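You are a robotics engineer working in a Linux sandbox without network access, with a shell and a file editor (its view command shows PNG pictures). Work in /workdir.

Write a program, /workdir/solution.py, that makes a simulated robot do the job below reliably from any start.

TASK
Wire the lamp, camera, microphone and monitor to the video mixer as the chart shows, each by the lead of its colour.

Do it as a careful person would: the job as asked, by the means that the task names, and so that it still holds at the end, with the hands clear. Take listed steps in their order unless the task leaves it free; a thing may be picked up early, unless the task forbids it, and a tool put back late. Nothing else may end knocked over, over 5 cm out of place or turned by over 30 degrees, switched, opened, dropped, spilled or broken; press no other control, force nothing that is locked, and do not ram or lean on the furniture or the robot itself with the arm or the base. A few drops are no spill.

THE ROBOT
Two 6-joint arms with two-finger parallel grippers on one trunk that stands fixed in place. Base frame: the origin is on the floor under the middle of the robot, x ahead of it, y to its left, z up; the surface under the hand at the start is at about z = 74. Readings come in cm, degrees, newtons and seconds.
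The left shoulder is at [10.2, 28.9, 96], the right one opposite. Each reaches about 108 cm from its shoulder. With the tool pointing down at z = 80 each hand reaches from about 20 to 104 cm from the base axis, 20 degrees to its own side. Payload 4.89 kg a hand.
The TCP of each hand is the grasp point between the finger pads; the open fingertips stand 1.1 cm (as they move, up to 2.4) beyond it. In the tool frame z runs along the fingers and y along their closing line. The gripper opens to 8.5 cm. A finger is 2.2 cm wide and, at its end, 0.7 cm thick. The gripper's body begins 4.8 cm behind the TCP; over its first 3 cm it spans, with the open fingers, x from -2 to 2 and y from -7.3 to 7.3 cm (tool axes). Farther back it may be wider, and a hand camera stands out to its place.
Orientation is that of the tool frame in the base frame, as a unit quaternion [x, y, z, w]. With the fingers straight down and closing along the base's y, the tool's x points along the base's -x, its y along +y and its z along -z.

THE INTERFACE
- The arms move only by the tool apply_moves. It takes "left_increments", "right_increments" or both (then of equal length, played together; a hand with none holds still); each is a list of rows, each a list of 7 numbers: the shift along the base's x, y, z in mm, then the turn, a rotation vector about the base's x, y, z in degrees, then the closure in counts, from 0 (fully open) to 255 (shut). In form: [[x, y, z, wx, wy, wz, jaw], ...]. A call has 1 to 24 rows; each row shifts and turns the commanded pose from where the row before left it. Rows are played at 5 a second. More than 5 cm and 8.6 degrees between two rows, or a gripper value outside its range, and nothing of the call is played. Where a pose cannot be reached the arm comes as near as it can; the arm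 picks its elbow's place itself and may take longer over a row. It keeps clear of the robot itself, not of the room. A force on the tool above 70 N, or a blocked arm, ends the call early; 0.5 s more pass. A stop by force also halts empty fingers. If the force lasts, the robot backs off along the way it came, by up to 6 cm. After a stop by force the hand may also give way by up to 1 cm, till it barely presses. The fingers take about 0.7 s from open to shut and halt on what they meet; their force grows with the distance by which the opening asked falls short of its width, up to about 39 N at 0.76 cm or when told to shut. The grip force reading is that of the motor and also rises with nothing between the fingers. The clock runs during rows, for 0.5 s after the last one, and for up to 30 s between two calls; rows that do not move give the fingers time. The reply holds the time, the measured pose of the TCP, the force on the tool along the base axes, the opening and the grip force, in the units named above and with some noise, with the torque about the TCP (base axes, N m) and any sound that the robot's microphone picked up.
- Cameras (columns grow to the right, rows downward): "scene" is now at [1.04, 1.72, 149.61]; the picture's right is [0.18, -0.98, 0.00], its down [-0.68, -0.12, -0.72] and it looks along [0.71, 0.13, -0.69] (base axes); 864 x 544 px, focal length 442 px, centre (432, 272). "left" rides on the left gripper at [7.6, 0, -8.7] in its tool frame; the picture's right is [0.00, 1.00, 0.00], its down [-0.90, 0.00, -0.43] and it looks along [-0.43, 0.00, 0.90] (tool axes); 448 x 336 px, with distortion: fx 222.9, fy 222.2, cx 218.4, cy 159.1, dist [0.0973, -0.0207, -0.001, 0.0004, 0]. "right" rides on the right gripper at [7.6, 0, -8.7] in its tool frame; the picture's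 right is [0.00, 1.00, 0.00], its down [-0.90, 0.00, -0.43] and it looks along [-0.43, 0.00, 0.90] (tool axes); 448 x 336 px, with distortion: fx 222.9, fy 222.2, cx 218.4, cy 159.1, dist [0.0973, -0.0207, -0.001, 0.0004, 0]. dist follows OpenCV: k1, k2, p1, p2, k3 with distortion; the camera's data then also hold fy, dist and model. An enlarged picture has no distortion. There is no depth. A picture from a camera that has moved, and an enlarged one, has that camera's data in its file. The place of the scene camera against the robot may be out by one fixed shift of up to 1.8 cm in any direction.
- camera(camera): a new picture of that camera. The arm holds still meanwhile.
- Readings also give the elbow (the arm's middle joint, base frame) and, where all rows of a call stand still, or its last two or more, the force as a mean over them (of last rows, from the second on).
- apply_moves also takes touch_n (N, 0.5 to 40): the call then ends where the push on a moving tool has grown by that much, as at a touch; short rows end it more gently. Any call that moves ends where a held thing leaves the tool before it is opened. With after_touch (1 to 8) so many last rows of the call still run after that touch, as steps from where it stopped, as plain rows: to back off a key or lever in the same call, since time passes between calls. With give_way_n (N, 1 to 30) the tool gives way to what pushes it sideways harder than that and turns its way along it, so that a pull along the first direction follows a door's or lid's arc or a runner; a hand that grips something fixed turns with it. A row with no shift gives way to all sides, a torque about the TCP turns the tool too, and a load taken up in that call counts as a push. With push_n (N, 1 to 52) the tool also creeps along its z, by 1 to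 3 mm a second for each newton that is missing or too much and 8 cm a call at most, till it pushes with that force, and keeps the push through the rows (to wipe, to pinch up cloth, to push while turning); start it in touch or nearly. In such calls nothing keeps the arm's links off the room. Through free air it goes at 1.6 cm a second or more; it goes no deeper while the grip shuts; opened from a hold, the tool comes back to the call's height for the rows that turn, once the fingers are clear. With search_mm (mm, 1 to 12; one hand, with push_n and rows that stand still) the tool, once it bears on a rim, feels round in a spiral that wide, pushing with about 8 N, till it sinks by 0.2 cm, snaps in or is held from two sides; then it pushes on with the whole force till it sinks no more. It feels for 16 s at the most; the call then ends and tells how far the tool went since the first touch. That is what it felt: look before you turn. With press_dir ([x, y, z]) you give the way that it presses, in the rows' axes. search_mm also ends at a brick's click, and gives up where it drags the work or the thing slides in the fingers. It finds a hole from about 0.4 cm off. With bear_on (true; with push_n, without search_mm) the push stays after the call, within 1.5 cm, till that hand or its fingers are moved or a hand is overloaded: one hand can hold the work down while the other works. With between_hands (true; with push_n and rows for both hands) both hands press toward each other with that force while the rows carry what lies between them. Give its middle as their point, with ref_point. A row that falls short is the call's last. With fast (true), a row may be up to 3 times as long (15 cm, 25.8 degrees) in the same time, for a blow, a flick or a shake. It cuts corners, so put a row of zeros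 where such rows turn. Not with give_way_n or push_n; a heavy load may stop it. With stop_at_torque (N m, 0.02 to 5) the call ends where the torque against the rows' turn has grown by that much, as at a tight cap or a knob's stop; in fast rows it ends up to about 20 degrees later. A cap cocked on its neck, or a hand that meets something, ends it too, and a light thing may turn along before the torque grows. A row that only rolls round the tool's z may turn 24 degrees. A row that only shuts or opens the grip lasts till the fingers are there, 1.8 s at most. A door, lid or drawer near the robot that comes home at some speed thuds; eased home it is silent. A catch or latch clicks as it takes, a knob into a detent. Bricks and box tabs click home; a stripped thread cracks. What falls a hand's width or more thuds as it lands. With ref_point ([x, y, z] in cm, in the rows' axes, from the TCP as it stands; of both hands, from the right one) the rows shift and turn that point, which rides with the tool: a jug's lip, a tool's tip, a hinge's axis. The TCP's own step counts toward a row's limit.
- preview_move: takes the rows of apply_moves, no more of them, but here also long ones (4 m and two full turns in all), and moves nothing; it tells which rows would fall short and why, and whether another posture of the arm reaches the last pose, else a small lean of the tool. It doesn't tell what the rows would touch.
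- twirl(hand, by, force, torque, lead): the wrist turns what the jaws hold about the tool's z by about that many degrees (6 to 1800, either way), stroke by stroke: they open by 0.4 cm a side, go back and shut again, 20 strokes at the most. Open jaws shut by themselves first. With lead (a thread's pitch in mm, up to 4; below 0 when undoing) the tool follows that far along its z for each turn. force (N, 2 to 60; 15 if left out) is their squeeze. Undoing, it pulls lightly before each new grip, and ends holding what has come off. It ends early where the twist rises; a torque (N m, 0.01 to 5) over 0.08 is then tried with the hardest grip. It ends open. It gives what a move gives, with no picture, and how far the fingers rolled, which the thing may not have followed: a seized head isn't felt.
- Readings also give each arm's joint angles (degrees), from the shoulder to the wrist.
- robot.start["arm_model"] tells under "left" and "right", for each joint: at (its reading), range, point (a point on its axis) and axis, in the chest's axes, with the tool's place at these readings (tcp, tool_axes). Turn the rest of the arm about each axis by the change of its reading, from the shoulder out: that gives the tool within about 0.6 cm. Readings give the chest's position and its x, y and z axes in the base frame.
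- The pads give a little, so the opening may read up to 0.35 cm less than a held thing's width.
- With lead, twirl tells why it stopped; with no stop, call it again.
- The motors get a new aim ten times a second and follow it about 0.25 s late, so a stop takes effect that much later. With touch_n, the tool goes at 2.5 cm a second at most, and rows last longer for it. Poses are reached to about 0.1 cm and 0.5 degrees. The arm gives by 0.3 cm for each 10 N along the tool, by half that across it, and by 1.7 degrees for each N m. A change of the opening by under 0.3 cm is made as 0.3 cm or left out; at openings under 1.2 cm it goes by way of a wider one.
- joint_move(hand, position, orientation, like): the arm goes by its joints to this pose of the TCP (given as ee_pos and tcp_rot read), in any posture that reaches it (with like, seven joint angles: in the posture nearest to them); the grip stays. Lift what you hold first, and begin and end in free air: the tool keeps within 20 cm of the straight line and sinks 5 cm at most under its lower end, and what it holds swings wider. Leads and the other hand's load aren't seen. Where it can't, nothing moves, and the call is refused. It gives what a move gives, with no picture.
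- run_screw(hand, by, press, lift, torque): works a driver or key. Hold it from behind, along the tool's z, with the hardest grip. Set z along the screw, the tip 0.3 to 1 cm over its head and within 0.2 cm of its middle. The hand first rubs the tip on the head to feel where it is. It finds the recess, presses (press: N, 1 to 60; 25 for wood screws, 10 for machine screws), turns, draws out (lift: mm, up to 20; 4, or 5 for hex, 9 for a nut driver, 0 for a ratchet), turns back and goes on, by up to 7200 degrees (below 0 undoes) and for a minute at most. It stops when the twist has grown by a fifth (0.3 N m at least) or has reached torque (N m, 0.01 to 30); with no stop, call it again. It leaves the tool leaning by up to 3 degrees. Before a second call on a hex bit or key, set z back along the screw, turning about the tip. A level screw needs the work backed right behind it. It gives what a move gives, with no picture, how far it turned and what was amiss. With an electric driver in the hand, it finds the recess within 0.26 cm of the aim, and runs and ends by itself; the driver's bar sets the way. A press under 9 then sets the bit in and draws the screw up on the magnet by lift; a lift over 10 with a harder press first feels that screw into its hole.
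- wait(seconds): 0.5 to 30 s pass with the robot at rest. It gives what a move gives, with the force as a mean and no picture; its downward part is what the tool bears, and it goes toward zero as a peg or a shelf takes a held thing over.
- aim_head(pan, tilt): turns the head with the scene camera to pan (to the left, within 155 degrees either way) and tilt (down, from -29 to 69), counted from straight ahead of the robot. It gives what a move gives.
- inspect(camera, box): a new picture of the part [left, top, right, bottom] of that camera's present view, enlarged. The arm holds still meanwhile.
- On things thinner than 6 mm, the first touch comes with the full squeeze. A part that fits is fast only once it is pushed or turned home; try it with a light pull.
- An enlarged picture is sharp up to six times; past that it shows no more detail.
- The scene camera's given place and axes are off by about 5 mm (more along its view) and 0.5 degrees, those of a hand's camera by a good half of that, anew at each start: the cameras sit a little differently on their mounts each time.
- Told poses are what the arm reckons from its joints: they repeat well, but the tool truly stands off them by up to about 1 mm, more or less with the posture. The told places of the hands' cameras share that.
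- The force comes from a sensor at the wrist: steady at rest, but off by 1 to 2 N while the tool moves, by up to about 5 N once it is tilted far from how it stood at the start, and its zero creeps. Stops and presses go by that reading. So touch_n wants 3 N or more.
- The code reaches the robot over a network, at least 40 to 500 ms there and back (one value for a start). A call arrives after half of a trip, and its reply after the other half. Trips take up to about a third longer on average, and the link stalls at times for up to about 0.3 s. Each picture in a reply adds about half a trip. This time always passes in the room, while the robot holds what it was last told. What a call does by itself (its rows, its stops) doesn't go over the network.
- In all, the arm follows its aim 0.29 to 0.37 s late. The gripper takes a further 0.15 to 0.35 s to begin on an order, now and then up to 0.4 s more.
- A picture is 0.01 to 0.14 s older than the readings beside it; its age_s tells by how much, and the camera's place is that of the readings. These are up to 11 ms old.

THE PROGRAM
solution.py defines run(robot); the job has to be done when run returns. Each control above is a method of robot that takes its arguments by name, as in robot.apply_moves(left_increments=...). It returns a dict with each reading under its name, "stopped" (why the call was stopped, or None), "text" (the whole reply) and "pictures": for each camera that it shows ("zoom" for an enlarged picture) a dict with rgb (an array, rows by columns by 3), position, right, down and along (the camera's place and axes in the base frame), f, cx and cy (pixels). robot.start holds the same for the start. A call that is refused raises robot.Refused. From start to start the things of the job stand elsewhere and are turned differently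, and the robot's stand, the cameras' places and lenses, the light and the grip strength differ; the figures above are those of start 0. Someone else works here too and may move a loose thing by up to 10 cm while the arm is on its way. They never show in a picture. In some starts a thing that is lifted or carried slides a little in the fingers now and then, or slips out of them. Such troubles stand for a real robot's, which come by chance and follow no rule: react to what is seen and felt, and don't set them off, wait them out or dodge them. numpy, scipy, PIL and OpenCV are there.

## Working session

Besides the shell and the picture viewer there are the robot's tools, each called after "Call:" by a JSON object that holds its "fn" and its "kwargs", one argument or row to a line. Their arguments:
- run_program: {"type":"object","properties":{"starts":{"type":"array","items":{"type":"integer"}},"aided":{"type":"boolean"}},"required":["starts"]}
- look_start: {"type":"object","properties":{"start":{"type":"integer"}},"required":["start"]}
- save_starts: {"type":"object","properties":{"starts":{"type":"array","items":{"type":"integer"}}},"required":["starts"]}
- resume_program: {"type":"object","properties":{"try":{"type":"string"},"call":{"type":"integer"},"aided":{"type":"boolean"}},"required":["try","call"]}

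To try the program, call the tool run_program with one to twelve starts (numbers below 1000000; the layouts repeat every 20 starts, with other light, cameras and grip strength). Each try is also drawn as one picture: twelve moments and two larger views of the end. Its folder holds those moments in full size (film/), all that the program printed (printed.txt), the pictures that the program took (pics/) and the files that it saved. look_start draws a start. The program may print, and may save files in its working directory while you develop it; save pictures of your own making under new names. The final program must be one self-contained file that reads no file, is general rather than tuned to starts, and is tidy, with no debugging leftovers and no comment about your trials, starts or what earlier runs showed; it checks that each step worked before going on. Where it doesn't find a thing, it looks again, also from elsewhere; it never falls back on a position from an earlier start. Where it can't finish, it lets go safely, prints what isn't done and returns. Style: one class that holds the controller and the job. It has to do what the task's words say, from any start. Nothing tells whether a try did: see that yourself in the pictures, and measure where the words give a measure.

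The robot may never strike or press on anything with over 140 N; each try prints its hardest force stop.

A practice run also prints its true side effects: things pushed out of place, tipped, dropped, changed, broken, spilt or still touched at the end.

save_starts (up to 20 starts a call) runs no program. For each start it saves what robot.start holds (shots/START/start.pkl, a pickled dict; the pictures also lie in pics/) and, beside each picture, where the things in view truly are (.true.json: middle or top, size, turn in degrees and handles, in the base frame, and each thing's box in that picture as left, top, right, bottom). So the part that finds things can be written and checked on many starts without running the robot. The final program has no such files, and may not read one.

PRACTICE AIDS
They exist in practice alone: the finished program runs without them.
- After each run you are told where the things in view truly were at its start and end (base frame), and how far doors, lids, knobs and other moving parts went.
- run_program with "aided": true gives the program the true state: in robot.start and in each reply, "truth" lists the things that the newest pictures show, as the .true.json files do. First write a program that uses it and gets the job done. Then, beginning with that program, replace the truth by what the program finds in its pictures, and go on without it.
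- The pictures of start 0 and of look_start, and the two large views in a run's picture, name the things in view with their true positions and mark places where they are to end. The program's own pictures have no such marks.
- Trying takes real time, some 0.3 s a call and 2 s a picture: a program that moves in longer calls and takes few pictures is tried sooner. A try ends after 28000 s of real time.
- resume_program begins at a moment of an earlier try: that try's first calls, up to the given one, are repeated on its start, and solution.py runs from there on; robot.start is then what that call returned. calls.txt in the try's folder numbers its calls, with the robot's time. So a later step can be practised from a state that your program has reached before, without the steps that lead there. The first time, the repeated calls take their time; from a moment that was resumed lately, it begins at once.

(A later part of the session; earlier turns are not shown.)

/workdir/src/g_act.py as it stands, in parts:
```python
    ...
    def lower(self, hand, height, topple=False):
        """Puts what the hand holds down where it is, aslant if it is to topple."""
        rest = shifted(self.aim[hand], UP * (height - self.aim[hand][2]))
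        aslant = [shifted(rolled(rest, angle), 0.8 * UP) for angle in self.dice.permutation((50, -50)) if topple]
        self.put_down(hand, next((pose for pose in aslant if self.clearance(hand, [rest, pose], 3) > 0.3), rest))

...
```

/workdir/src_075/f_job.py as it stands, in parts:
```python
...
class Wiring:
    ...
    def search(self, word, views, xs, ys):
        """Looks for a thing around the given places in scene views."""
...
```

View /workdir/my/a.png

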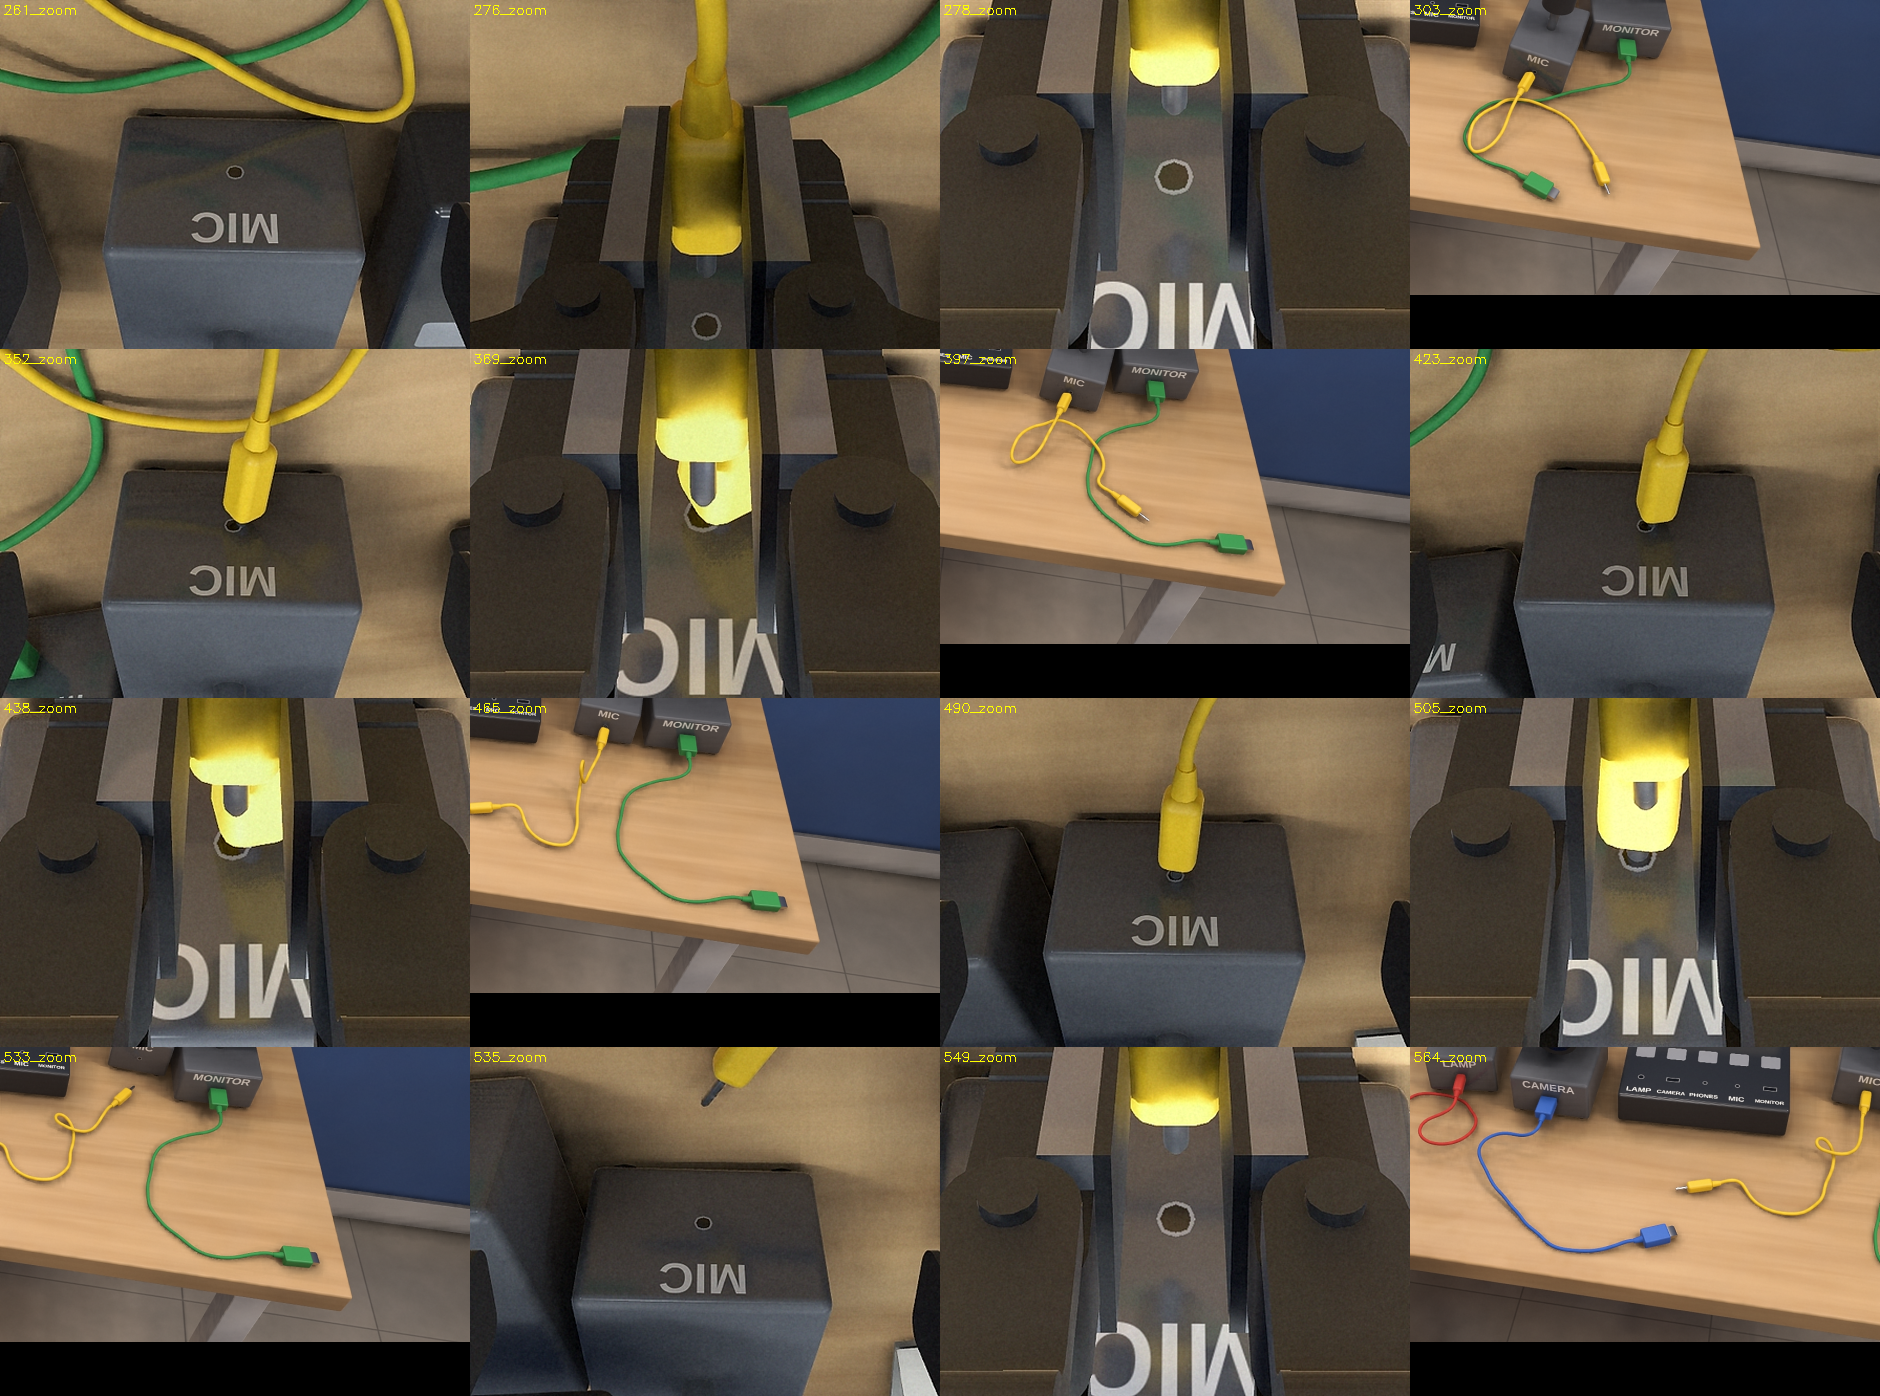

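```bash
cd /workdir && cat > t60.py <<'E'
import glob,re,sys
w,m=sys.argv[1:3]
for d in sorted(glob.glob('runs/0[4-7][0-9]_start*')):
    if d[5:8] not in ('046','062','067','075'): continue
    try: L=open(d+'/log.txt').read().splitlines()
    except: continue
    on=False
    for l in L:
        if ' STEP ' in l: on=f'connect {w} {m}' in l; g=re.search('<(.*)>',l); g=g and g.group(1)
        if on and (' snap ' in l or ' miss ' in l): print(d[5:8],d[14:],g.replace('False ','').replace(' 0.15 0',''),' '.join(l.split()[2:]))
E
python t60.py MIC False | cut -c1-200
```

```text
046 440 left 20 0 snap 0.44:2 0.61:6 0.82:5 0.95:8 1.05:12 1.41:7 [-6.8 0.3 6.3] [-0 0.07 -0.46]
046 444 right 20 0 snap 0.37:4 0.60:3 0.78:7 0.86:10 0.98:14 1.35:10 [-10.3 -0.8 6.6] [-0.01 -0.14 -0.27]
046 446 right 20 0 snap 0.42:5 0.68:2 0.79:5 0.89:10 1.00:13 1.39:7 [-7.2 -0.2 7.2] [-0 -0.08 -0.26]
046 447 right 20 0 snap 0.41:3 0.58:5 0.86:5 0.97:9 1.06:12 1.47:7 [-7.2 0.3 7.6] [-0 0.04 -0.5]
046 448 right 20 0 snap 0.47:4 0.74:4 0.83:7 0.92:11 1.24:7 [-6.8 -0.2 6.9] [0 -0.04 -0.32]
046 451 right 20 0 snap 0.36:4 0.62:4 0.75:7 0.85:11 1.15:8 1.32:9 [-8.7 0 6.2] [-0 -0.09 -0.31]
046 452 right 20 0 snap 0.31:6 0.62:4 0.70:8 0.83:11 1.15:8 [-7.8 -1.4 5.7] [0 -0.05 -0.25]
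046 454 right 20 0 snap 0.40:5 0.67:3 0.78:6 0.91:9 1.03:14 1.40:10 [-9.6 -0.3 7.4] [-0 -0.12 -0.25]
046 455 right 20 0 snap 0.33:4 0.63:2 0.74:7 0.86:11 1.23:8 [-8 -1.9 8.2] [-0 -0.04 -0.22]
046 457 right 20 0 snap 0.40:5 0.65:6 0.73:9 0.77:14 0.90:17 1.32:13 [-12.5 -1 8.2] [0 -0.03 -0.28]
046 458 left 20 0 snap 0.42:3 0.53:6 0.81:4 0.94:8 1.04:12 1.43:6 [-6.4 -0.2 6.5] [-0 0.08 -0.4]
046 459 right 20 0 miss 0.35:3 0.68:3 0.72:9 0.76:13 0.85:18 0.93:23 1.35:18 1.52:21 1.90:13 [-13 0.9 7] [-0 -0.1 -0.42]
046 459 right 20 0 snap 0.37:3 0.66:3 0.80:5 0.91:9 1.05:13 1.42:6 [-6.3 0 5.6] [0 0 -0.22]
062 460 left 20 0 snap 0.47:2 0.58:4 0.84:2 1.02:6 1.09:9 1.22:14 1.59:9 [-8.7 0.2 8.3] [-0 0.08 -0.55]
062 461 right 20 0 snap 0.36:4 0.61:2 0.76:6 0.90:11 1.20:7 1.38:8 [-8 -0.6 6.1] [-0 0.02 -0.21]
062 464 right 20 0 miss 0.39:5 0.48:9 0.71:9 0.71:17 0.72:21 0.98:14 1.16:22 1.67:13 1.77:14 [-14.3 -0.6 6.6] [-0 -0.08 -0.42]
062 464 right 20 0 snap 0.51:-0 0.66:1 0.81:5 1.09:4 1.21:8 1.30:10 1.40:14 1.79:10 [-9.6 1 7.5] [-0.02 -0.1 -0.49]
062 466 right 20 0 snap 0.38:2 0.57:6 0.86:4 0.92:7 1.05:12 1.38:7 [-6.9 1.3 6.7] [0 0 -0.41]
062 468 right 20 0 snap 0.37:5 0.65:2 0.74:5 0.87:10 0.98:14 1.36:9 [-8.9 1.3 7.2] [0 0.08 -0.32]
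062 471 left 20 0 snap 0.34:4 0.61:2 0.74:6 0.82:10 0.93:14 1.35:8 [-8.3 0.5 7.6] [0 0.07 -0.32]
062 472 right 20 0 snap 0.42:4 0.69:2 0.81:5 0.87:8 0.99:13 1.41:9 [-8.6 -1.9 6.5] [0 -0.09 -0.33]
062 474 left 20 0 snap 0.39:5 0.68:4 0.81:8 0.88:12 0.93:16 1.35:12 [-12.4 0.4 8] [-0 0.1 -0.37]
062 475 right 20 0 miss 0.08:12 [-11.9 0.2 3.4] [0 0 0]
062 475 right 20 0 miss 0.11:11 [-11.2 -0.4 0] [0 0 0]
062 475 right 20 0 snap 0.35:3 0.54:4 0.81:3 0.94:7 1.04:10 1.39:8 [-7.8 -0.8 7.4] [0 0.07 -0.46]
062 477 right 20 0 snap 0.41:4 0.68:2 0.82:6 0.94:9 1.02:13 1.43:7 [-6.6 -0.8 6.2] [0 -0.07 -0.28]
062 478 left 20 0 snap 0.43:4 0.72:3 0.81:4 0.92:8 1.04:13 1.44:7 [-7.3 -0.1 5.6] [-0 0.12 -0.37]
067 467 right 20 0 miss 0.44:6 0.66:6 0.77:10 0.85:14 0.93:10 1.25:16 1.47:16 1.74:14 1.86:16 [-16 -0.1 9.1] [0 -0.05 -0.39]
067 467 right 20 0 snap 0.42:5 0.71:2 0.82:7 0.95:10 1.27:7 [-6.6 -1.1 6] [0 -0.01 -0.23]
067 480 left 20 0 snap 0.36:5 0.52:6 0.77:6 0.88:8 1.03:14 1.42:8 [-7.7 0.7 6.1] [-0 0.12 -0.41]
067 484 left 20 0 snap 0.42:3 0.56:6 0.78:5 0.90:8 1.00:11 1.39:8 [-7.5 1.1 7.5] [0 0.03 -0.32]
067 486 right 20 0 snap 0.48:2 0.57:5 0.90:3 0.94:6 1.07:11 1.45:7 [-7.5 -0.8 6.4] [-0 -0.07 -0.31]
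067 487 right 20 0 snap 0.32:4 0.64:3 0.75:7 0.84:11 1.18:8 [-7.9 0 7.2] [-0 0.05 -0.34]
067 488 right 20 0 snap 0.35:3 0.63:2 0.75:5 0.85:8 0.97:13 1.38:7 [-6.6 -0.5 6.8] [0 -0.07 -0.24]
067 491 left 20 0 snap 0.39:2 0.57:5 0.80:2 0.91:7 1.02:11 1.41:7 [-7.2 1.4 7.4] [0 0.02 -0.37]
067 492 right 20 0 snap 0.37:3 0.52:6 0.75:5 0.82:12 0.93:15 1.00:20 1.19:18 1.49:18 [-17.6 -0.7 8.7] [0 -0.13 -0.52]
067 494 right 20 0 snap 0.37:3 0.50:6 0.80:5 0.91:8 1.03:13 1.39:7 [-7.1 0.6 6.5] [-0 -0 -0.29]
067 495 right 20 0 snap 0.40:4 0.68:2 0.81:6 0.89:10 1.03:14 1.42:8 [-8.5 -0.2 6.9] [-0 -0.09 -0.47]
067 497 right 20 0 snap 0.45:3 0.61:6 0.85:4 0.99:8 1.07:12 1.42:7 [-7.2 -0.8 6.2] [0 -0.02 -0.37]
067 498 right 20 0 snap 0.47:3 0.72:2 0.83:5 0.99:10 1.08:14 1.50:8 [-7.7 -0.1 7.1] [-0 -0.04 -0.29]
075 500 left 20 0 snap 0.32:5 0.58:5 0.69:8 0.80:13 1.18:7 [-7.4 1 7.2] [-0 0.09 -0.3]
075 502 right 20 0 miss 0.21:8 0.22:16 [-15.8 -1.8 5.7] [0 -0.01 -0.13]
075 502 right 20 0 miss 0.08:13 [-12.8 -0.9 2.7] [0 0 0]
075 502 right 20 0 snap 0.37:2 0.54:6 0.80:5 0.93:9 1.03:13 1.42:6 [-6.5 0.5 5.2] [-0 0.01 -0.55]
075 504 right 20 0 snap 0.43:3 0.54:5 0.82:3 0.93:7 1.02:12 1.44:7 [-6.9 -1 5.1] [-0 -0.05 -0.21]
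075 505 left 20 0 snap 0.37:3 0.51:6 0.81:4 0.90:9 1.00:14 1.20:12 1.42:13 [-12.9 0 8.1] [-0 0.18 -0.42]
075 506 left 20 0 snap 0.37:4 0.56:6 0.81:4 0.89:7 1.01:11 1.27:7 1.45:11 [-10.5 2.1 6.2] [0 0.15 -0.39]
075 508 right 20 0 snap 0.37:5 0.63:4 0.75:8 0.84:12 1.24:7 [-7.1 -0.7 7.6] [0 -0.01 -0.24]
075 511 left 20 0 snap 0.43:1 0.62:4 0.88:2 1.00:5 1.11:9 1.19:13 1.55:7 [-7.3 0.2 6.9] [0 0.19 -0.48]
075 512 right 20 0 miss 0.37:3 0.70:1 0.74:7 0.80:13 0.89:17 1.03:19 1.22:19 1.43:18 1.92:10 2.11:14 [-13.8 -0.6 9.3] [0 -0.17 -0.59]
075 512 right 20 0 snap 0.38:3 0.67:3 0.84:6 0.92:9 1.03:13 1.48:9 [-8.6 -1 7.5] [0 -0.04 -0.4]
075 513 right 20 0 miss 0.38:3 0.66:3 0.81:5 0.91:9 0.96:14 1.17:15 1.40:14 1.62:16 1.82:14 [-14.3 0.4 7.6] [-0 -0.09 -0.47]
075 513 right 20 0 miss 0.51:-2 0.52:5 0.64:9 1.12:2 1.15:7 1.29:9 1.74:-0 1.80:6 1.95:10 2.00:13 [-13.2 1.5 8.3] [-0.01 -0.04 -0.47]
075 513 right 20 0 miss 0.29:4 0.80:-3 0.83:4 1.24:-1 1.26:5 1.66:1 1.69:3 2.18:-4 2.20:1 2.22:8 2.56:3 [-2.3 2.8 -2.4] [0.02 0.11 -0.52]
075 513 right 20 0 miss 0.39:1 0.58:3 1.19:-7 1.20:-1 1.25:3 1.44:2 1.84:-2 1.86:5 2.12:4 2.36:5 2.67:-0 [0.4 0.5 0.8] [0 0.01 -0.8]
075 513 right 20 0 snap 0.43:3 0.51:7 0.81:6 0.92:8 1.03:13 1.44:7 [-6.9 1 6.2] [-0.01 -0.14 -0.33]
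075 514 right 20 0 snap 0.33:3 0.68:2 0.74:6 0.84:10 0.94:13 1.36:9 [-9.2 0.3 8.7] [-0 -0.15 -0.3]
075 515 right 20 0 snap 0.42:2 0.56:5 0.83:5 0.93:8 1.05:11 1.46:7 [-7.2 0.4 6.4] [-0 -0 -0.49]
075 516 right 12 0 snap 0.36:2 0.53:6 0.82:6 0.91:10 1.01:13 1.44:7 [-6.8 -1.8 7.2] [0 -0.05 -0.38]
```

```bash
cd /workdir && python t60.py MIC True | cut -c1-170 | tail -16; python t60.py LAMP False | cut -c1-170 | tail -14;  python t60.py MONITOR False | cut -c1-170 | tail -14; for w in LAMP CAMERA MONITOR; do python t60.py $w False | grep miss | cut -c1-170; done
```

```text
075 511 left True 34 0 miss 0.11:8 [-0.6 0.3 8.2] [0 0 0]
075 511 left True 34 0 miss 0.09:6 0.09:10 [-3.6 1.3 10.2] [0 0 0]
075 511 left True 34 0 snap 0.36:3 0.51:6 0.81:4 0.89:8 0.94:10 1.02:12 1.07:14 1.44:12 [0.3 0.2 12.2] [-0.01 0.22 0]
075 512 left True 34 0 snap 0.27:3 0.47:4 0.78:3 0.86:6 0.94:9 1.01:11 1.09:14 1.49:9 [0 0.4 9.2] [-0.02 0.01 0]
075 513 left True 34 0 snap 0.36:4 0.72:3 0.77:6 0.82:7 0.90:10 0.97:12 1.39:9 [1.1 0 9.1] [-0.07 -0.01 0]
075 514 right True 34 0 snap 0.24:6 0.40:6 0.73:5 0.79:7 0.88:10 0.95:12 1.36:8 [1.5 -0.4 8] [-0.1 -0.06 0]
075 515 left True 34 0 miss 0.00:8 [-1.6 0.4 8.5] [0 0 0]
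075 515 left True 34 0 miss 0.31:4 0.38:6 0.71:4 0.72:7 0.75:12 0.74:14 0.79:17 0.82:20 0.84:24 0.86:28 [1.3 -0.7 27.7] [-0.24 0.1 0]
075 515 left True 34 0 miss 0.09:9 [-2.5 -0.6 9.3] [0 0 0]
075 515 left True 34 0 miss 0.03:8 [-3.2 1.8 8.4] [0 0 0]
075 515 left True 34 0 miss 0.01:9 [-1.2 0.3 8.6] [0 0 0]
075 515 left True 34 0 miss 0.00:8 [-1.5 -0.9 8.4] [0 0 0]
075 515 left True 34 0 miss 0.00:9 [-0.8 1.5 9] [0 0 0]
075 515 left True 34 0 miss 0.34:2 0.44:5 0.72:4 0.73:8 0.75:11 0.76:14 0.79:18 0.81:22 0.84:25 0.83:30 [-2.9 1.6 29.5] [-0.07 0.02 0]
075 515 left True 34 0 snap 0.34:3 0.44:6 0.73:4 0.78:7 0.89:9 0.94:11 1.38:9 [-3 0.4 9.3] [-0.01 0.07 0]
075 516 right True 34 0 snap 0.32:4 0.45:5 0.76:4 0.84:7 0.89:8 0.98:11 1.04:14 1.45:11 [1.2 0.2 10.8] [-0.15 -0.05 0]
075 500 left 12 -15 snap 0.33:7 0.42:11 0.82:8 [-8 -0.6 6.3] [-0.02 0.05 -0.21]
075 500 left 12 -15 snap 0.34:2 0.47:8 0.65:9 0.99:7 1.15:8 [-7.8 -2.5 4.9] [-0.02 0.07 -0.41]
075 502 left 12 0 snap 0.37:5 0.57:8 0.61:12 1.03:7 [-7.1 0.1 6.6] [-0.01 0.06 -0.27]
075 504 left 20 0 snap 0.38:6 0.56:9 0.65:13 1.01:7 [-6.6 1.1 6.7] [-0 0.07 -0.33]
075 505 left 20 0 miss 0.31:4 0.49:8 0.57:15 0.84:13 1.10:13 1.26:13 1.48:13 [-13.4 0.2 6.8] [-0 0 -0.53]
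075 505 left 20 0 snap 0.30:7 0.46:9 0.59:14 0.97:11 [-10.6 0.6 8.2] [-0 0.05 -0.3]
075 506 left 20 0 snap 0.36:6 0.46:7 0.59:11 0.92:7 [-7.2 0.4 8] [-0 0.06 -0.24]
075 508 left 20 0 snap 0.33:7 0.46:12 0.78:6 [-6.2 -0.3 5.7] [0 -0.01 -0.23]
075 511 left 20 0 snap 0.37:2 0.50:7 0.68:9 0.90:8 1.16:8 [-7.8 -0.2 7] [0 0.06 -0.36]
075 512 left 20 0 snap 0.38:3 0.49:7 0.66:8 0.76:13 1.16:8 [-8 -1.8 7.3] [0 -0.06 -0.42]
075 513 left 12 0 snap 0.33:6 0.47:8 0.61:13 1.00:9 [-8.4 -1.4 6.1] [0 -0.02 -0.32]
075 514 left 20 0 snap 0.36:6 0.45:9 0.57:14 0.94:10 [-9.7 -1.1 6.1] [-0 0.01 -0.29]
075 515 left 12 0 snap 0.36:6 0.47:11 0.86:8 [-7.5 -0.8 5.8] [0 -0.03 -0.26]
075 516 left 38 0 snap 0.26:8 0.47:10 0.55:14 0.91:9 [-8.1 -2.8 6.7] [-0.04 0.08 -0.35]
067 497 right 20 0 snap 0.36:4 0.48:7 0.62:10 0.71:14 1.11:9 [-9 -0.4 6.5] [-0 -0.07 -0.42]
067 498 left 20 0 snap 0.35:4 0.43:10 0.60:11 1.00:7 [-6.6 1 5.8] [0.01 0.09 -0.34]
075 500 right 20 0 snap 0.31:6 0.43:10 0.79:6 [-6 -0.6 6.1] [-0 -0.04 -0.22]
075 502 right 12 0 snap 0.35:4 0.54:9 0.62:12 0.89:10 1.07:14 [-13.7 0.4 8.2] [-0 -0.06 -0.45]
075 504 right 20 0 snap 0.29:5 0.44:8 0.53:12 0.94:7 [-7.2 0.5 7] [0 0.01 -0.36]
075 505 right 20 0 snap 0.22:8 0.42:10 0.78:7 [-7.1 -0.1 6.2] [0 -0.04 -0.22]
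075 506 right 20 0 snap 0.37:4 0.53:7 0.61:11 0.71:14 1.10:11 [-11.5 0 7.2] [0 -0.01 -0.31]
075 508 right 20 0 snap 0.33:7 0.48:10 0.59:14 0.97:9 [-8.9 0.8 7] [0 -0.03 -0.2]
075 511 right 12 0 snap 0.23:7 0.38:10 0.51:14 0.89:9 [-9.2 -1.8 6.7] [0 -0.04 -0.34]
075 512 right 20 0 snap 0.29:6 0.47:9 0.59:14 0.96:7 [-6.7 1.2 6] [-0 -0.02 -0.35]
075 513 right 20 0 snap 0.32:5 0.48:8 0.58:13 0.94:6 [-6.3 -0.8 6.5] [0 0.03 -0.28]
075 514 right 20 0 snap 0.28:7 0.46:11 0.53:14 0.92:8 [-7.6 0.6 6.1] [-0 -0.04 -0.35]
075 515 right 12 0 snap 0.30:6 0.48:9 0.55:12 0.96:8 [-8.6 0 6.9] [-0.01 -0.08 -0.36]
075 516 right 4 0 snap 0.29:5 0.47:9 0.54:12 0.99:9 [-8.6 -0.4 7.3] [0 0.02 -0.28]
062 468 left 20 0 miss 0.33:7 0.40:11 [-11.1 0.5 3.4] [-0 0.01 -0.13]
062 468 left 20 0 miss -0.04:15 [-15.4 0.1 2.7] [0 0 0]
075 505 left 20 0 miss 0.31:4 0.49:8 0.57:15 0.84:13 1.10:13 1.26:13 1.48:13 [-13.4 0.2 6.8] [-0 0 -0.53]
046 447 left 20 0 miss 0.36:5 0.51:9 0.57:16 0.62:20 0.71:24 0.89:25 1.11:26 1.37:22 [-22.3 1.5 6.1] [0 0.06 -0.57]
062 467 left 20 0 miss 0.09:11 [-11.2 0.1 1.3] [0 0 0]
062 467 left 20 0 miss 0.10:12 [-11.6 1.2 1.7] [0 0 0]
062 467 left 20 0 miss 0.10:9 [-9.2 0.9 2.3] [0 0 0]
062 467 left 20 0 miss 0.12:12 [-12.2 1.5 3] [0 0 0]
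062 467 left 20 0 miss 0.12:12 [-12 0.4 0.9] [0 0 0]
062 467 left 20 0 miss 0.12:13 [-12.7 1.9 2.7] [0 0 0]
062 467 left 20 0 miss 0.09:13 [-12.5 1.3 2.5] [0 0 0]
062 467 left 20 0 miss 0.11:13 [-13.2 1.8 2.8] [0 0 0]
062 467 left 20 0 miss 0.11:12 [-12.3 1.3 3.5] [0 0 0]
062 467 left 20 0 miss 0.10:11 [-11.3 -0.4 2.3] [0 0 0]
062 467 left 20 0 miss 0.14:12 [-12.2 1.9 1.1] [0 0 0]
062 467 left 20 0 miss 0.11:12 [-12.2 2 2.6] [0 0 0]
062 467 left 20 0 miss 0.12:12 [-12.2 1.9 2.5] [0 0 0]
062 467 left 20 0 miss 0.10:9 [-9.1 1.5 1.8] [0 0 0]
062 467 left 20 0 miss 0.12:12 [-12.4 1.7 3.1] [0 0 0]
062 467 left 20 0 miss 0.12:12 [-12.2 -0.5 2.2] [0 0 0]
062 467 left 20 0 miss 0.13:12 [-11.8 -0.2 2.2] [0 0 0]
062 467 left 20 0 miss 0.12:13 [-12.8 2 3.1] [0 0 0]
062 475 left 20 0 miss 0.09:15 [-14.5 0.7 3.1] [0 0 0]
062 475 left 20 0 miss 0.06:14 [-14.4 1 2.8] [0 0 0]
062 477 left 20 0 miss 0.00:17 [-16.8 0.7 1.6] [0 0 0]
062 477 left 20 0 miss 0.20:7 0.25:15 0.36:17 0.59:18 0.92:16 1.03:18 1.33:16 [-16.4 0.9 4.5] [0 0.04 -0.64]
067 488 right 30 0 miss 0.15:10 [-9.6 -5.5 3.4] [0 0 0]
067 488 right 30 0 miss -0.04:14 [-14 -2.4 1.4] [0 0 0]
075 502 left 20 0 miss -0.12:19 [-18.9 1.6 3.9] [0 0 0]
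075 502 left 20 0 miss 0.11:11 [-10.7 0.7 -1.7] [0 0 0]
075 502 left 20 0 miss -0.10:19 [-19.2 1.5 4.7] [0 0 0]
075 502 left 20 0 miss -0.12:19 [-19.1 1.1 4.5] [0 0 0]
075 502 left 20 0 miss -0.11:19 [-19.1 0.9 4] [0 0 0]
075 502 left 20 0 miss -0.12:19 [-19 1.4 3.2] [0 0 0]
075 502 left 20 0 miss 0.09:12 [-11.7 0.6 0.9] [0 0 0]
075 502 left 20 0 miss -0.10:15 [-15.1 1.2 2.7] [0 0 0]
075 502 left 20 0 miss 0.10:12 [-12.4 1.7 4.2] [0 0 0]
075 515 left 20 0 miss 0.15:12 [-12.4 -0.9 3.2] [0 0 0]
075 515 left 20 0 miss 0.12:13 [-12.7 -0.4 4.4] [0 0 0]
075 515 left 20 0 miss 0.15:8 0.16:15 [-14.8 1.1 -1.8] [0 0 0]
075 515 left 20 0 miss -0.04:17 [-16.6 2.3 2.5] [0 0 0]
075 515 left 20 0 miss -0.02:16 [-16 2.2 3] [0 0 0]
046 447 right 20 0 miss 0.33:5 0.41:10 0.43:17 [-17.1 -0.4 6.7] [0 0.01 -0.26]
046 447 right 20 0 miss 0.16:10 [-10 -0.2 2.9] [0 0 0]
046 447 right 20 0 miss 0.36:6 0.40:10 0.42:17 [-17.2 -0.5 8.5] [-0 -0 -0.19]
046 447 right 20 0 miss 0.14:11 [-11.2 0.4 1.3] [0 0 0]
046 447 right 20 0 miss 0.18:10 [-9.7 1.1 1.2] [0 0 0]
046 447 right 20 0 miss 0.34:4 0.42:9 0.54:12 0.64:17 0.72:21 0.93:23 1.19:21 1.32:22 [-22.2 0.6 6.8] [-0 -0.1 -0.4]
046 447 right 20 0 miss 0.28:5 0.30:12 [-11.6 0.4 -0.2] [0 0.03 -0.13]
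046 447 right 20 0 miss 0.05:12 [-11.6 0.6 1.1] [0 0 0]
046 447 right 20 0 miss 0.28:9 0.29:18 [-17.8 -1.2 6.6] [0 0.02 -0.13]
046 447 right 20 0 miss 0.06:17 [-17.3 -0.7 2.1] [0 0 0]
046 447 right 20 0 miss 0.07:13 [-13.1 -0.3 0.5] [0 0 0]
046 447 right 20 0 miss 0.12:10 [-10.5 -2.1 1.1] [0 0 0]
046 447 right 20 0 miss 0.08:13 [-13.4 -0.6 1.5] [0 0 0]
046 447 right 20 0 miss 0.09:13 [-12.5 0.3 0.5] [0 0 0]
046 447 right 20 0 miss 0.07:13 [-13.2 -0.9 0.9] [0 0 0]
046 448 right 20 0 miss 0.25:8 0.26:17 [-16.5 -2 3.2] [0 -0.04 -0.13]
046 448 right 20 0 miss 0.01:12 [-12.2 -0.2 1.8] [0 0 0]
046 448 right 20 0 miss 0.24:9 0.25:14 [-14.1 -1.3 6.5] [0 -0.02 -0.13]
046 448 right 20 0 miss 0.02:15 [-15.3 -1.1 3.2] [0 0 0]
046 448 right 20 0 miss 0.06:15 [-15.1 -3.3 1.2] [0 0 0]
046 448 right 20 0 miss 0.01:16 [-15.5 -1.3 3.5] [0 0 0]
046 448 right 20 0 miss 0.24:7 0.26:12 [-12.1 -0.1 2.7] [-0 0.02 -0.13]
046 448 right 20 0 miss 0.02:16 [-15.8 -3.1 2.6] [0 0 0]
046 448 right 20 0 miss -0.01:15 [-15 -3.4 3.3] [0 0 0]
046 454 right 20 0 miss 0.19:10 [-9.7 -0.3 0.2] [0 0 0]
046 454 right 20 0 miss 0.16:11 [-11.2 0.3 1.9] [0 0 0]
046 454 right 20 0 miss 0.40:6 0.44:13 0.54:15 0.67:17 0.95:16 1.25:15 [-15.3 1.1 4.5] [-0 -0.01 -0.55]
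062 467 right 20 0 miss 0.05:12 [-11.8 -1.1 1] [0 0 0]
062 467 right 20 0 miss 0.24:7 0.27:13 0.34:19 0.51:23 0.75:19 0.88:23 1.11:23 1.75:9 1.80:16 [-16.1 -0.4 5.7] [0 0.01 -0.55]
062 467 right 20 0 miss 0.08:12 [-11.9 0.2 2.4] [0 0 0]
062 467 right 20 0 miss 0.11:12 [-12 -0.1 3.1] [0 0 0]
```

```bash
cd /workdir && cat build.py; cat dev.py | head -90; cat x_tug.py; ls runs/075_start513/*.pkl
```

```text
"""build.py [final] | [stop=N] [state=path]"""
import sys,glob,zlib,re
src='\n'.join(open(f).read() for f in sorted(glob.glob('/workdir/src/*.py')))
src=re.sub(r'\n{4,}','\n\n\n',src); src=re.sub(r'\n{3,}    # ---','\n\n    # ---',src)
a=dict(x.split('=') for x in sys.argv[1:] if '=' in x)
if 'final' in sys.argv: out=''.join(l for l in src.splitlines(True) if not l.rstrip().endswith('#DEV'))
else:
    st=zlib.compress(open(a['state'],'rb').read()) if 'state' in a else None
    out=src+f"\nSTOP={a.get('stop',0)}\nCALL={int(a['state'][-8:-4]) if st else 0}\nSTATE={st!r}\n"+open('/workdir/dev.py').read()+(open(a['extra']).read() if 'extra' in a else '')
open('/workdir/solution.py','w').write(out); compile(out,'s','exec')


import pickle, traceback, time, os
np.set_printoptions(precision=2, suppress=True, linewidth=250)
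class Proxy:
    def __init__(s, r, n): s.r, s.n, s.start, s.Refused, s.pics = r, n, r.start, r.Refused, 0
    def __getattr__(s, k):
        def f(**a):
            s.n += 1
            if k in ('inspect', 'camera'): s.pics += 1
            return getattr(s.r, k)(**a)
        return f
def fmt(a):
    if isinstance(a, (float, np.floating)): return f'{a:.2f}'
    if isinstance(a, Record): return '<' + ' '.join(fmt(v) for v in vars(a).values()) + '>'
    if isinstance(a, Grip): return '<' + ' '.join(map(fmt, a)) + '>'
    if isinstance(a, (list, tuple)): return '(' + ', '.join(map(fmt, a)) + ')'
    if isinstance(a, np.ndarray): return '[' + ' '.join(f'{v:.2f}'.rstrip('0').rstrip('.') for v in a.ravel()) + ']'
    return str(a)
class Dev(Wiring):
    def note(s, *a):
        with open('log.txt', 'a') as f: print(s.robot.n, f"t{s.reading['time_s']:.0f}", *map(fmt, a), file=f)
    def move(s, hand, *p, **o):
        k = len(s.sounds)
        try: return super().move(hand, *p, **o)
        finally:
            m, a = s.measured(hand); c, ca = s.aim[hand][:3], tool_axes(s.aim[hand])
            extra = [l for l in s.reading['text'].splitlines() if not l.startswith(('left', 'right', 'time', 'chest', 'head'))]
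            with open('moves.txt', 'a') as f: print(s.robot.n, hand[0], fmt(s.aim[hand].round(1)), 'dev', fmt(m - c), fmt(Rotation.from_matrix(a @ ca.T).as_rotvec(degrees=True).round(1)), 'F', fmt(s.force(hand).round()), *extra, file=f)
            for x in s.sounds[k:]:
                if 'snap' not in x: s.note('SOUND', hand, x, s.aim[hand])
    def dump(w, views):
        im = np.max([w.from_above(v, v.rgb) for v in views], axis=0); im[w.room == 0] *= .7
        im = np.ascontiguousarray(np.clip(im, 0, 255).astype(np.uint8)[..., ::-1])
        for l in w.leads.values():
            for p in l.plugs: cv2.arrowedLine(im, tuple(w.cells(p).astype(int)), tuple(w.cells(p[:3] + heading(p[3]) * 5).astype(int)), (0, 0, 0), 2, tipLength=.3)
            for q in (l.vanishing if l.pinned_by else ()): cv2.circle(im, tuple(w.cells(q).astype(int)), 12, (255, 0, 255), 2)
        c, r = w.cells(w.poses['MIXER']).astype(int)
        im = im[max(0, r - 120):r + 330, max(0, c - 430):c + 400].copy()
        cv2.putText(im, str(w.robot.n), (5, 30), 0, 1, (255, 255, 255), 2); cv2.imwrite(f'sv_{w.robot.n:04d}.jpg', im)
    def checkpoint(s):
        d = {k: v for k, v in vars(s).items() if k not in ('robot', 'things', 'leads', 'room', 'get_bearings')}
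        d['reading'] = {k: v for k, v in s.reading.items() if k != 'pictures'}
        d['cameras'] = {k: Record(**{**vars(v), 'rgb': None, 'white': np.zeros(v.white.shape, bool)}) for k, v in s.cameras.items()}
        d['home'] = {k: Record(**{a: tuple(b) if a == 'grip' else b for a, b in vars(v).items()}) for k, v in s.home.items()}
        pickle.dump(d, open(f'state_{s.robot.n:04d}.pkl', 'wb'))
        return STOP and s.robot.n > STOP
def run(robot):
    if STATE:
        w = Dev.__new__(Dev); vars(w).update(pickle.loads(__import__('zlib').decompress(STATE))); w.robot = Proxy(robot, CALL)
        w.things = {t.word: t for t in (CHART, MIXER, *DEVICES)}; w.oriented = True; w.leads = {}; w.room = None; vars(w).setdefault('attempts', []); vars(w).setdefault('glare', Counter()); w.home = w.home if isinstance(w.home, dict) else {k: Record(gap=0, presses=9) for k in w.home}
        for r in w.home.values():
            if hasattr(r, 'grip'): r.grip = Grip(*r.grip)
    else: w = Dev(Proxy(robot, 0))
    try: w.run()
    except Exception: print(traceback.format_exc()[-900:])

def _drag(self, hand, goal, lift=1.8, topple=False):
    self.move(hand, shifted(self.aim[hand], self.DRAG_LIFT * UP), pace=1.0)
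    start = self.aim[hand].copy()
    for pose in np.linspace(start, shifted(goal, lift * UP), 19)[1:]:
        ok = self.move(hand, pose, pace=0.5, touch_n=12, rest=2)
        self.note('pull', ok, self.aim[hand], self.force(hand))
        self.look('scene', np.array([54, 27, 72]), 36)
    self.put_down(hand, shifted(self.aim[hand], UP * (goal[2] - self.aim[hand][2])))
Wiring.drag = _drag
runs/075_start513/state_0032.pkl
runs/075_start513/state_0084.pkl
runs/075_start513/state_0116.pkl
runs/075_start513/state_0146.pkl
runs/075_start513/state_0168.pkl
runs/075_start513/state_0199.pkl
runs/075_start513/state_0221.pkl
runs/075_start513/state_0263.pkl
runs/075_start513/state_0285.pkl
runs/075_start513/state_0307.pkl
runs/075_start513/state_0351.pkl
runs/075_start513/state_0374.pkl
runs/075_start513/state_0417.pkl
runs/075_start513/state_0439.pkl
runs/075_start513/state_0482.pkl
runs/075_start513/state_0513.pkl
runs/075_start513/state_0592.pkl
runs/075_start513/state_0614.pkl
runs/075_start513/state_0651.pkl
runs/075_start513/state_0687.pkl
runs/075_start513/state_0724.pkl
```

```bash
cd /workdir && cat > solution.py <<'E'
import numpy as np
def run(robot):
    def show(tag):
        r = robot.camera(camera="right")
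        print(tag, np.round(r['right_ee_pos'],2) if 'right_ee_pos' in r else '', [t for t in r.get('truth',[]) if 'yellow' in str(t).lower() or 'mic' in str(t).lower()])
    def mv(x,y,z,**k):
        r = robot.apply_moves(right_increments=[[x,y,z,0,0,0,255]],**k)
        print((x,y,z), r['right_ee_pos'], r['right_force'], r['right_torque'], [l for l in r['text'].splitlines() if l.startswith('heard')], r['stopped'])
    show('start')
    mv(-4.4,0.9,3.4)
    show('relaxed')
    for k in range(7): mv(-1.5,0,0)
    show('pulled')
E
```

```text
(no output)
```

Call:
{"fn": "resume_program", "kwargs": {
  "try": "075_start513",
  "call": 254,
  "aided": true
}}

```text
start 513: the program ran to its end; ended at 452 s after 11 calls; force stops 0; side effects: fk yellow lead b is still touched; picture: runs/076_start513/film.png
truly, at the start (base frame, cm): red lead middle [72.8, 36.7, 74.3]; red plug middle [64.9, 45.7, 74.6], turned -92.0 degrees; red plug middle [64.6, 31.7, 74.6], turned -92.0 degrees; blue lead middle [68.5, 22.1, 74.5]; blue plug middle [55.9, 25.1, 74.6], turned -52.0 degrees; blue plug middle [64.5, 14.0, 74.6], turned -52.0 degrees; yellow lead middle [75.6, -12.3, 74.3]; yellow plug middle [67.3, -21.8, 74.6], turned -75.0 degrees; yellow plug middle [63.8, -8.2, 74.6], turned -75.0 degrees; green lead middle [67.7, -18.1, 74.3]; green plug middle [60.1, -27.8, 74.6], turned -72.0 degrees; green plug middle [55.8, -14.5, 74.6], turned -72.0 degrees; video camera middle [80.2, 23.5, 82.0], turned -92.0 degrees; desk microphone middle [81.6, -12.0, 84.1], turned -90.0 degrees; field monitor middle [83.1, -25.1, 83.0], turned -90.0 degrees; video lamp middle [82.0, 36.4, 84.2], turned -84.0 degrees
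truly, at the end (base frame, cm): red lead middle [70.9, 37.2, 75.2]; red plug middle [66.3, 44.2, 74.6], turned -111.0 degrees; red plug middle [75.0, 35.6, 77.0], turned 97.0 degrees; blue lead middle [60.7, 22.8, 75.1]; blue plug middle [57.3, 7.8, 74.6], turned 26.0 degrees; blue plug middle [72.7, 23.8, 77.0], turned 88.0 degrees; yellow lead middle [66.6, -14.0, 74.7]; yellow plug middle [57.0, -21.1, 74.6], turned -87.0 degrees; yellow plug middle [74.3, -11.9, 76.9], turned 89.0 degrees; green lead middle [68.8, -13.7, 74.8]; green plug middle [76.0, -25.0, 77.0], turned 89.0 degrees; green plug middle [55.9, -14.3, 74.6], turned -57.0 degrees; desk microphone middle [81.6, -12.0, 84.0], turned -90.0 degrees; field monitor middle [83.1, -25.1, 83.0], turned -90.0 degrees; video mixer middle [81.5, 4.8, 76.4], turned -88.0 degrees; video camera middle [80.2, 23.5, 82.0], turned -92.0 degrees
truly, parts that move: brown carton right bottom flap turns from 90 (shut) to 0 (open) degrees: -0 at the start, -0 to -0 on the way, -0 at the end
start  [{'name': 'yellow lead', 'centre': [67.0, -14.0, 74.7], 'corners': [[59.5, -20.9, 74.6], [66.1, -20.0, 74.2], [72.6, -11.8, 76.7], [64.1, -8.1, 74.5]], 'top_z': 76.7}, {'name': 'yellow plug', 'centre': [57.0, -21.1, 74.6], 'size': [1.2, 1.2, 5.4], 'yaw': -86.0, 'tilt': 90, 'foot_top_z': [74.0, 75.2]}, {'name': 'yellow plug', 'centre': [75.1, -11.9, 76.9], 'size': [1.2, 1.2, 5.4], 'yaw': 89.0, 'tilt': 94, 'foot_top_z': [76.1, 77.6]}, {'name': 'desk microphone', 'centre': [82.3, -11.9, 84.0], 'size': [8.0, 11.0, 20.0], 'yaw': -91.0, 'tilt': 0, 'foot_top_z': [74.0, 94.0]}]
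(-4.4, 0.9, 3.4) [73.79, -11.83, 78.79] [0.6, 0.6, 0.4] [0.06, 0.41, 0.03] [] None
relaxed  [{'name': 'yellow lead', 'centre': [67.1, -14.0, 74.7], 'corners': [[59.5, -20.9, 74.6], [66.1, -20.0, 74.2], [72.6, -11.8, 76.7], [64.1, -8.1, 74.4]], 'top_z': 76.7}, {'name': 'yellow plug', 'centre': [57.0, -21.1, 74.6], 'size': [1.2, 1.2, 5.4], 'yaw': -86.0, 'tilt': 90, 'foot_top_z': [74.0, 75.2]}, {'name': 'yellow plug', 'centre': [75.1, -11.9, 76.8], 'size': [1.2, 1.2, 5.4], 'yaw': 89.0, 'tilt': 94, 'foot_top_z': [76.0, 77.6]}, {'name': 'desk microphone', 'centre': [82.3, -11.9, 84.0], 'size': [8.0, 11.0, 20.0], 'yaw': -91.0, 'tilt': 0, 'foot_top_z': [74.0, 94.0]}]
(-1.5, 0, 0) [73.79, -11.83, 78.78] [5.1, 1.4, -1.8] [0.05, 0.43, 0.05] [] None
(-1.5, 0, 0) [73.72, -11.83, 78.78] [9.5, 0.5, -2.6] [0.01, 0.3, 0.09] [] None
(-1.5, 0, 0) [73.57, -11.85, 78.77] [9.5, 0.9, -0.2] [-0.04, 0.31, 0.05] [] None
(-1.5, 0, 0) [73.41, -11.87, 78.8] [9.8, 1.3, -0.4] [-0.08, 0.26, 0.06] [] None
(-1.5, 0, 0) [73.31, -11.86, 78.8] [9.8, 1.2, -0.6] [-0.03, 0.17, 0.07] [] None
(-1.5, 0, 0) [73.16, -11.89, 78.81] [9.3, 0.9, -0.4] [-0.04, 0.18, 0.08] [] None
(-1.5, 0, 0) [73.02, -11.92, 78.82] [9.5, 0.6, -0.8] [0.0, 0.18, 0.1] [] None
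pulled  [{'name': 'yellow lead', 'centre': [66.6, -14.0, 74.7], 'corners': [[59.5, -21.0, 74.6], [66.6, -19.9, 74.2], [71.8, -11.9, 76.7], [63.4, -8.3, 74.4]], 'top_z': 76.7}, {'name': 'yellow plug', 'centre': [57.0, -21.1, 74.6], 'size': [1.2, 1.2, 5.4], 'yaw': -87.0, 'tilt': 90, 'foot_top_z': [74.0, 75.2]}, {'name': 'yellow plug', 'centre': [74.3, -11.9, 76.9], 'size': [1.2, 1.2, 5.4], 'yaw': 89.0, 'tilt': 94, 'foot_top_z': [76.1, 77.6]}, {'name': 'desk microphone', 'centre': [81.6, -12.0, 84.0], 'size': [8.0, 11.0, 20.0], 'yaw': -90.0, 'tilt': 0, 'foot_top_z': [74.0, 94.0]}]
```

```bash
cd /workdir && cat > solution.py <<'E'
import numpy as np
def run(robot):
    def show(tag):
        r = robot.camera(camera="right")
        print(tag, [(t['centre'],t['yaw'],t['tilt']) for t in r.get('truth',[]) if t['name'] in ('yellow plug','desk microphone')][1:])
    def mv(x,y,z,wy=0,**k):
        r = robot.apply_moves(right_increments=[[x,y,z,0,wy,0,255]],ref_point=[3.0,0,-1.8],**k)
        print((x,y,z,wy), r['right_ee_pos'], r['right_force'], r['right_torque'], [l for l in r['text'].splitlines() if l.startswith('heard')], r['stopped'])
    show('start')
    for k in range(6):
        mv(0,0,0,2); show('')
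    for k in range(2):
        mv(2,0,0); show('')
E
```

```text
(no output)
```

Call:
{"fn": "resume_program", "kwargs": {
  "try": "075_start513",
  "call": 254,
  "aided": true
}}

```text
start 513: the program ran to its end; ended at 452 s after 17 calls; force stops 0; side effects: fk yellow lead b is still touched; picture: runs/077_start513/film.png
truly, at the start (base frame, cm): red lead middle [72.8, 36.7, 74.3]; red plug middle [64.9, 45.7, 74.6], turned -92.0 degrees; red plug middle [64.6, 31.7, 74.6], turned -92.0 degrees; blue lead middle [68.5, 22.1, 74.5]; blue plug middle [55.9, 25.1, 74.6], turned -52.0 degrees; blue plug middle [64.5, 14.0, 74.6], turned -52.0 degrees; yellow lead middle [75.6, -12.3, 74.3]; yellow plug middle [67.3, -21.8, 74.6], turned -75.0 degrees; yellow plug middle [63.8, -8.2, 74.6], turned -75.0 degrees; green lead middle [67.7, -18.1, 74.3]; green plug middle [60.1, -27.8, 74.6], turned -72.0 degrees; green plug middle [55.8, -14.5, 74.6], turned -72.0 degrees; video camera middle [80.2, 23.5, 82.0], turned -92.0 degrees; desk microphone middle [81.6, -12.0, 84.1], turned -90.0 degrees; field monitor middle [83.1, -25.1, 83.0], turned -90.0 degrees; video lamp middle [82.0, 36.4, 84.2], turned -84.0 degrees
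truly, at the end (base frame, cm): red lead middle [70.9, 37.2, 75.2]; red plug middle [66.3, 44.2, 74.6], turned -111.0 degrees; red plug middle [75.0, 35.6, 77.0], turned 97.0 degrees; blue lead middle [60.7, 22.8, 75.1]; blue plug middle [57.3, 7.8, 74.6], turned 26.0 degrees; blue plug middle [72.7, 23.8, 77.0], turned 88.0 degrees; yellow lead middle [67.1, -14.0, 75.6]; yellow plug middle [57.0, -21.1, 74.6], turned -87.0 degrees; yellow plug middle [75.4, -11.9, 77.2], turned 89.0 degrees; green lead middle [68.8, -13.7, 74.8]; green plug middle [76.0, -25.0, 77.0], turned 89.0 degrees; green plug middle [55.9, -14.3, 74.6], turned -57.0 degrees; desk microphone middle [82.3, -11.9, 84.0], turned -91.0 degrees; field monitor middle [83.1, -25.1, 83.0], turned -90.0 degrees; video mixer middle [81.5, 4.8, 76.4], turned -88.0 degrees; video camera middle [80.2, 23.5, 82.0], turned -92.0 degrees
start [([75.1, -11.9, 76.9], 89.0, 94), ([82.3, -11.9, 84.0], -91.0, 0)]
(0, 0, 0, 2) [73.83, -11.85, 78.87] [-14.2, 1.2, 8.7] [-0.09, 0.16, 0.0] [] None
 [([75.1, -11.9, 76.9], 89.0, 93), ([82.3, -11.9, 84.0], -91.0, 0)]
(0, 0, 0, 2) [73.92, -11.82, 78.98] [-12.2, -0.2, 6.9] [-0.2, 0.22, -0.05] [] None
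 [([75.1, -11.9, 77.0], 89.0, 90), ([82.3, -11.9, 84.0], -91.0, 0)]
(0, 0, 0, 2) [74.22, -11.84, 79.09] [-4.9, 1.5, 6.0] [-0.15, 0.01, 0.01] ['heard: snap'] None
 [([75.3, -11.9, 77.0], 89.0, 89), ([82.3, -11.9, 84.0], -91.0, 0)]
(0, 0, 0, 2) [74.36, -11.86, 79.18] [-3.6, 0.9, 5.8] [-0.13, -0.08, 0.0] [] None
 [([75.4, -11.9, 77.1], 89.0, 87), ([82.3, -11.9, 84.0], -91.0, 0)]
(0, 0, 0, 2) [74.41, -11.88, 79.29] [-4.1, 1.1, 5.2] [-0.07, -0.17, 0.01] [] None
 [([75.4, -11.9, 77.2], 89.0, 85), ([82.3, -11.9, 84.0], -91.0, 0)]
(0, 0, 0, 2) [74.5, -11.85, 79.38] [-3.5, 1.7, 5.0] [-0.08, -0.04, 0.05] [] None
 [([75.4, -11.9, 77.2], 89.0, 84), ([82.3, -11.9, 84.0], -91.0, 0)]
(2, 0, 0, 0) [74.51, -11.84, 79.39] [-7.9, 0.6, 7.0] [-0.1, -0.05, 0.02] [] None
 [([75.4, -11.9, 77.2], 89.0, 83), ([82.3, -11.9, 84.0], -91.0, 0)]
(2, 0, 0, 0) [74.52, -11.83, 79.39] [-13.7, -0.9, 8.4] [-0.12, 0.08, -0.02] [] None
 [([75.4, -11.9, 77.2], 89.0, 83), ([82.3, -11.9, 84.0], -91.0, 0)]
```

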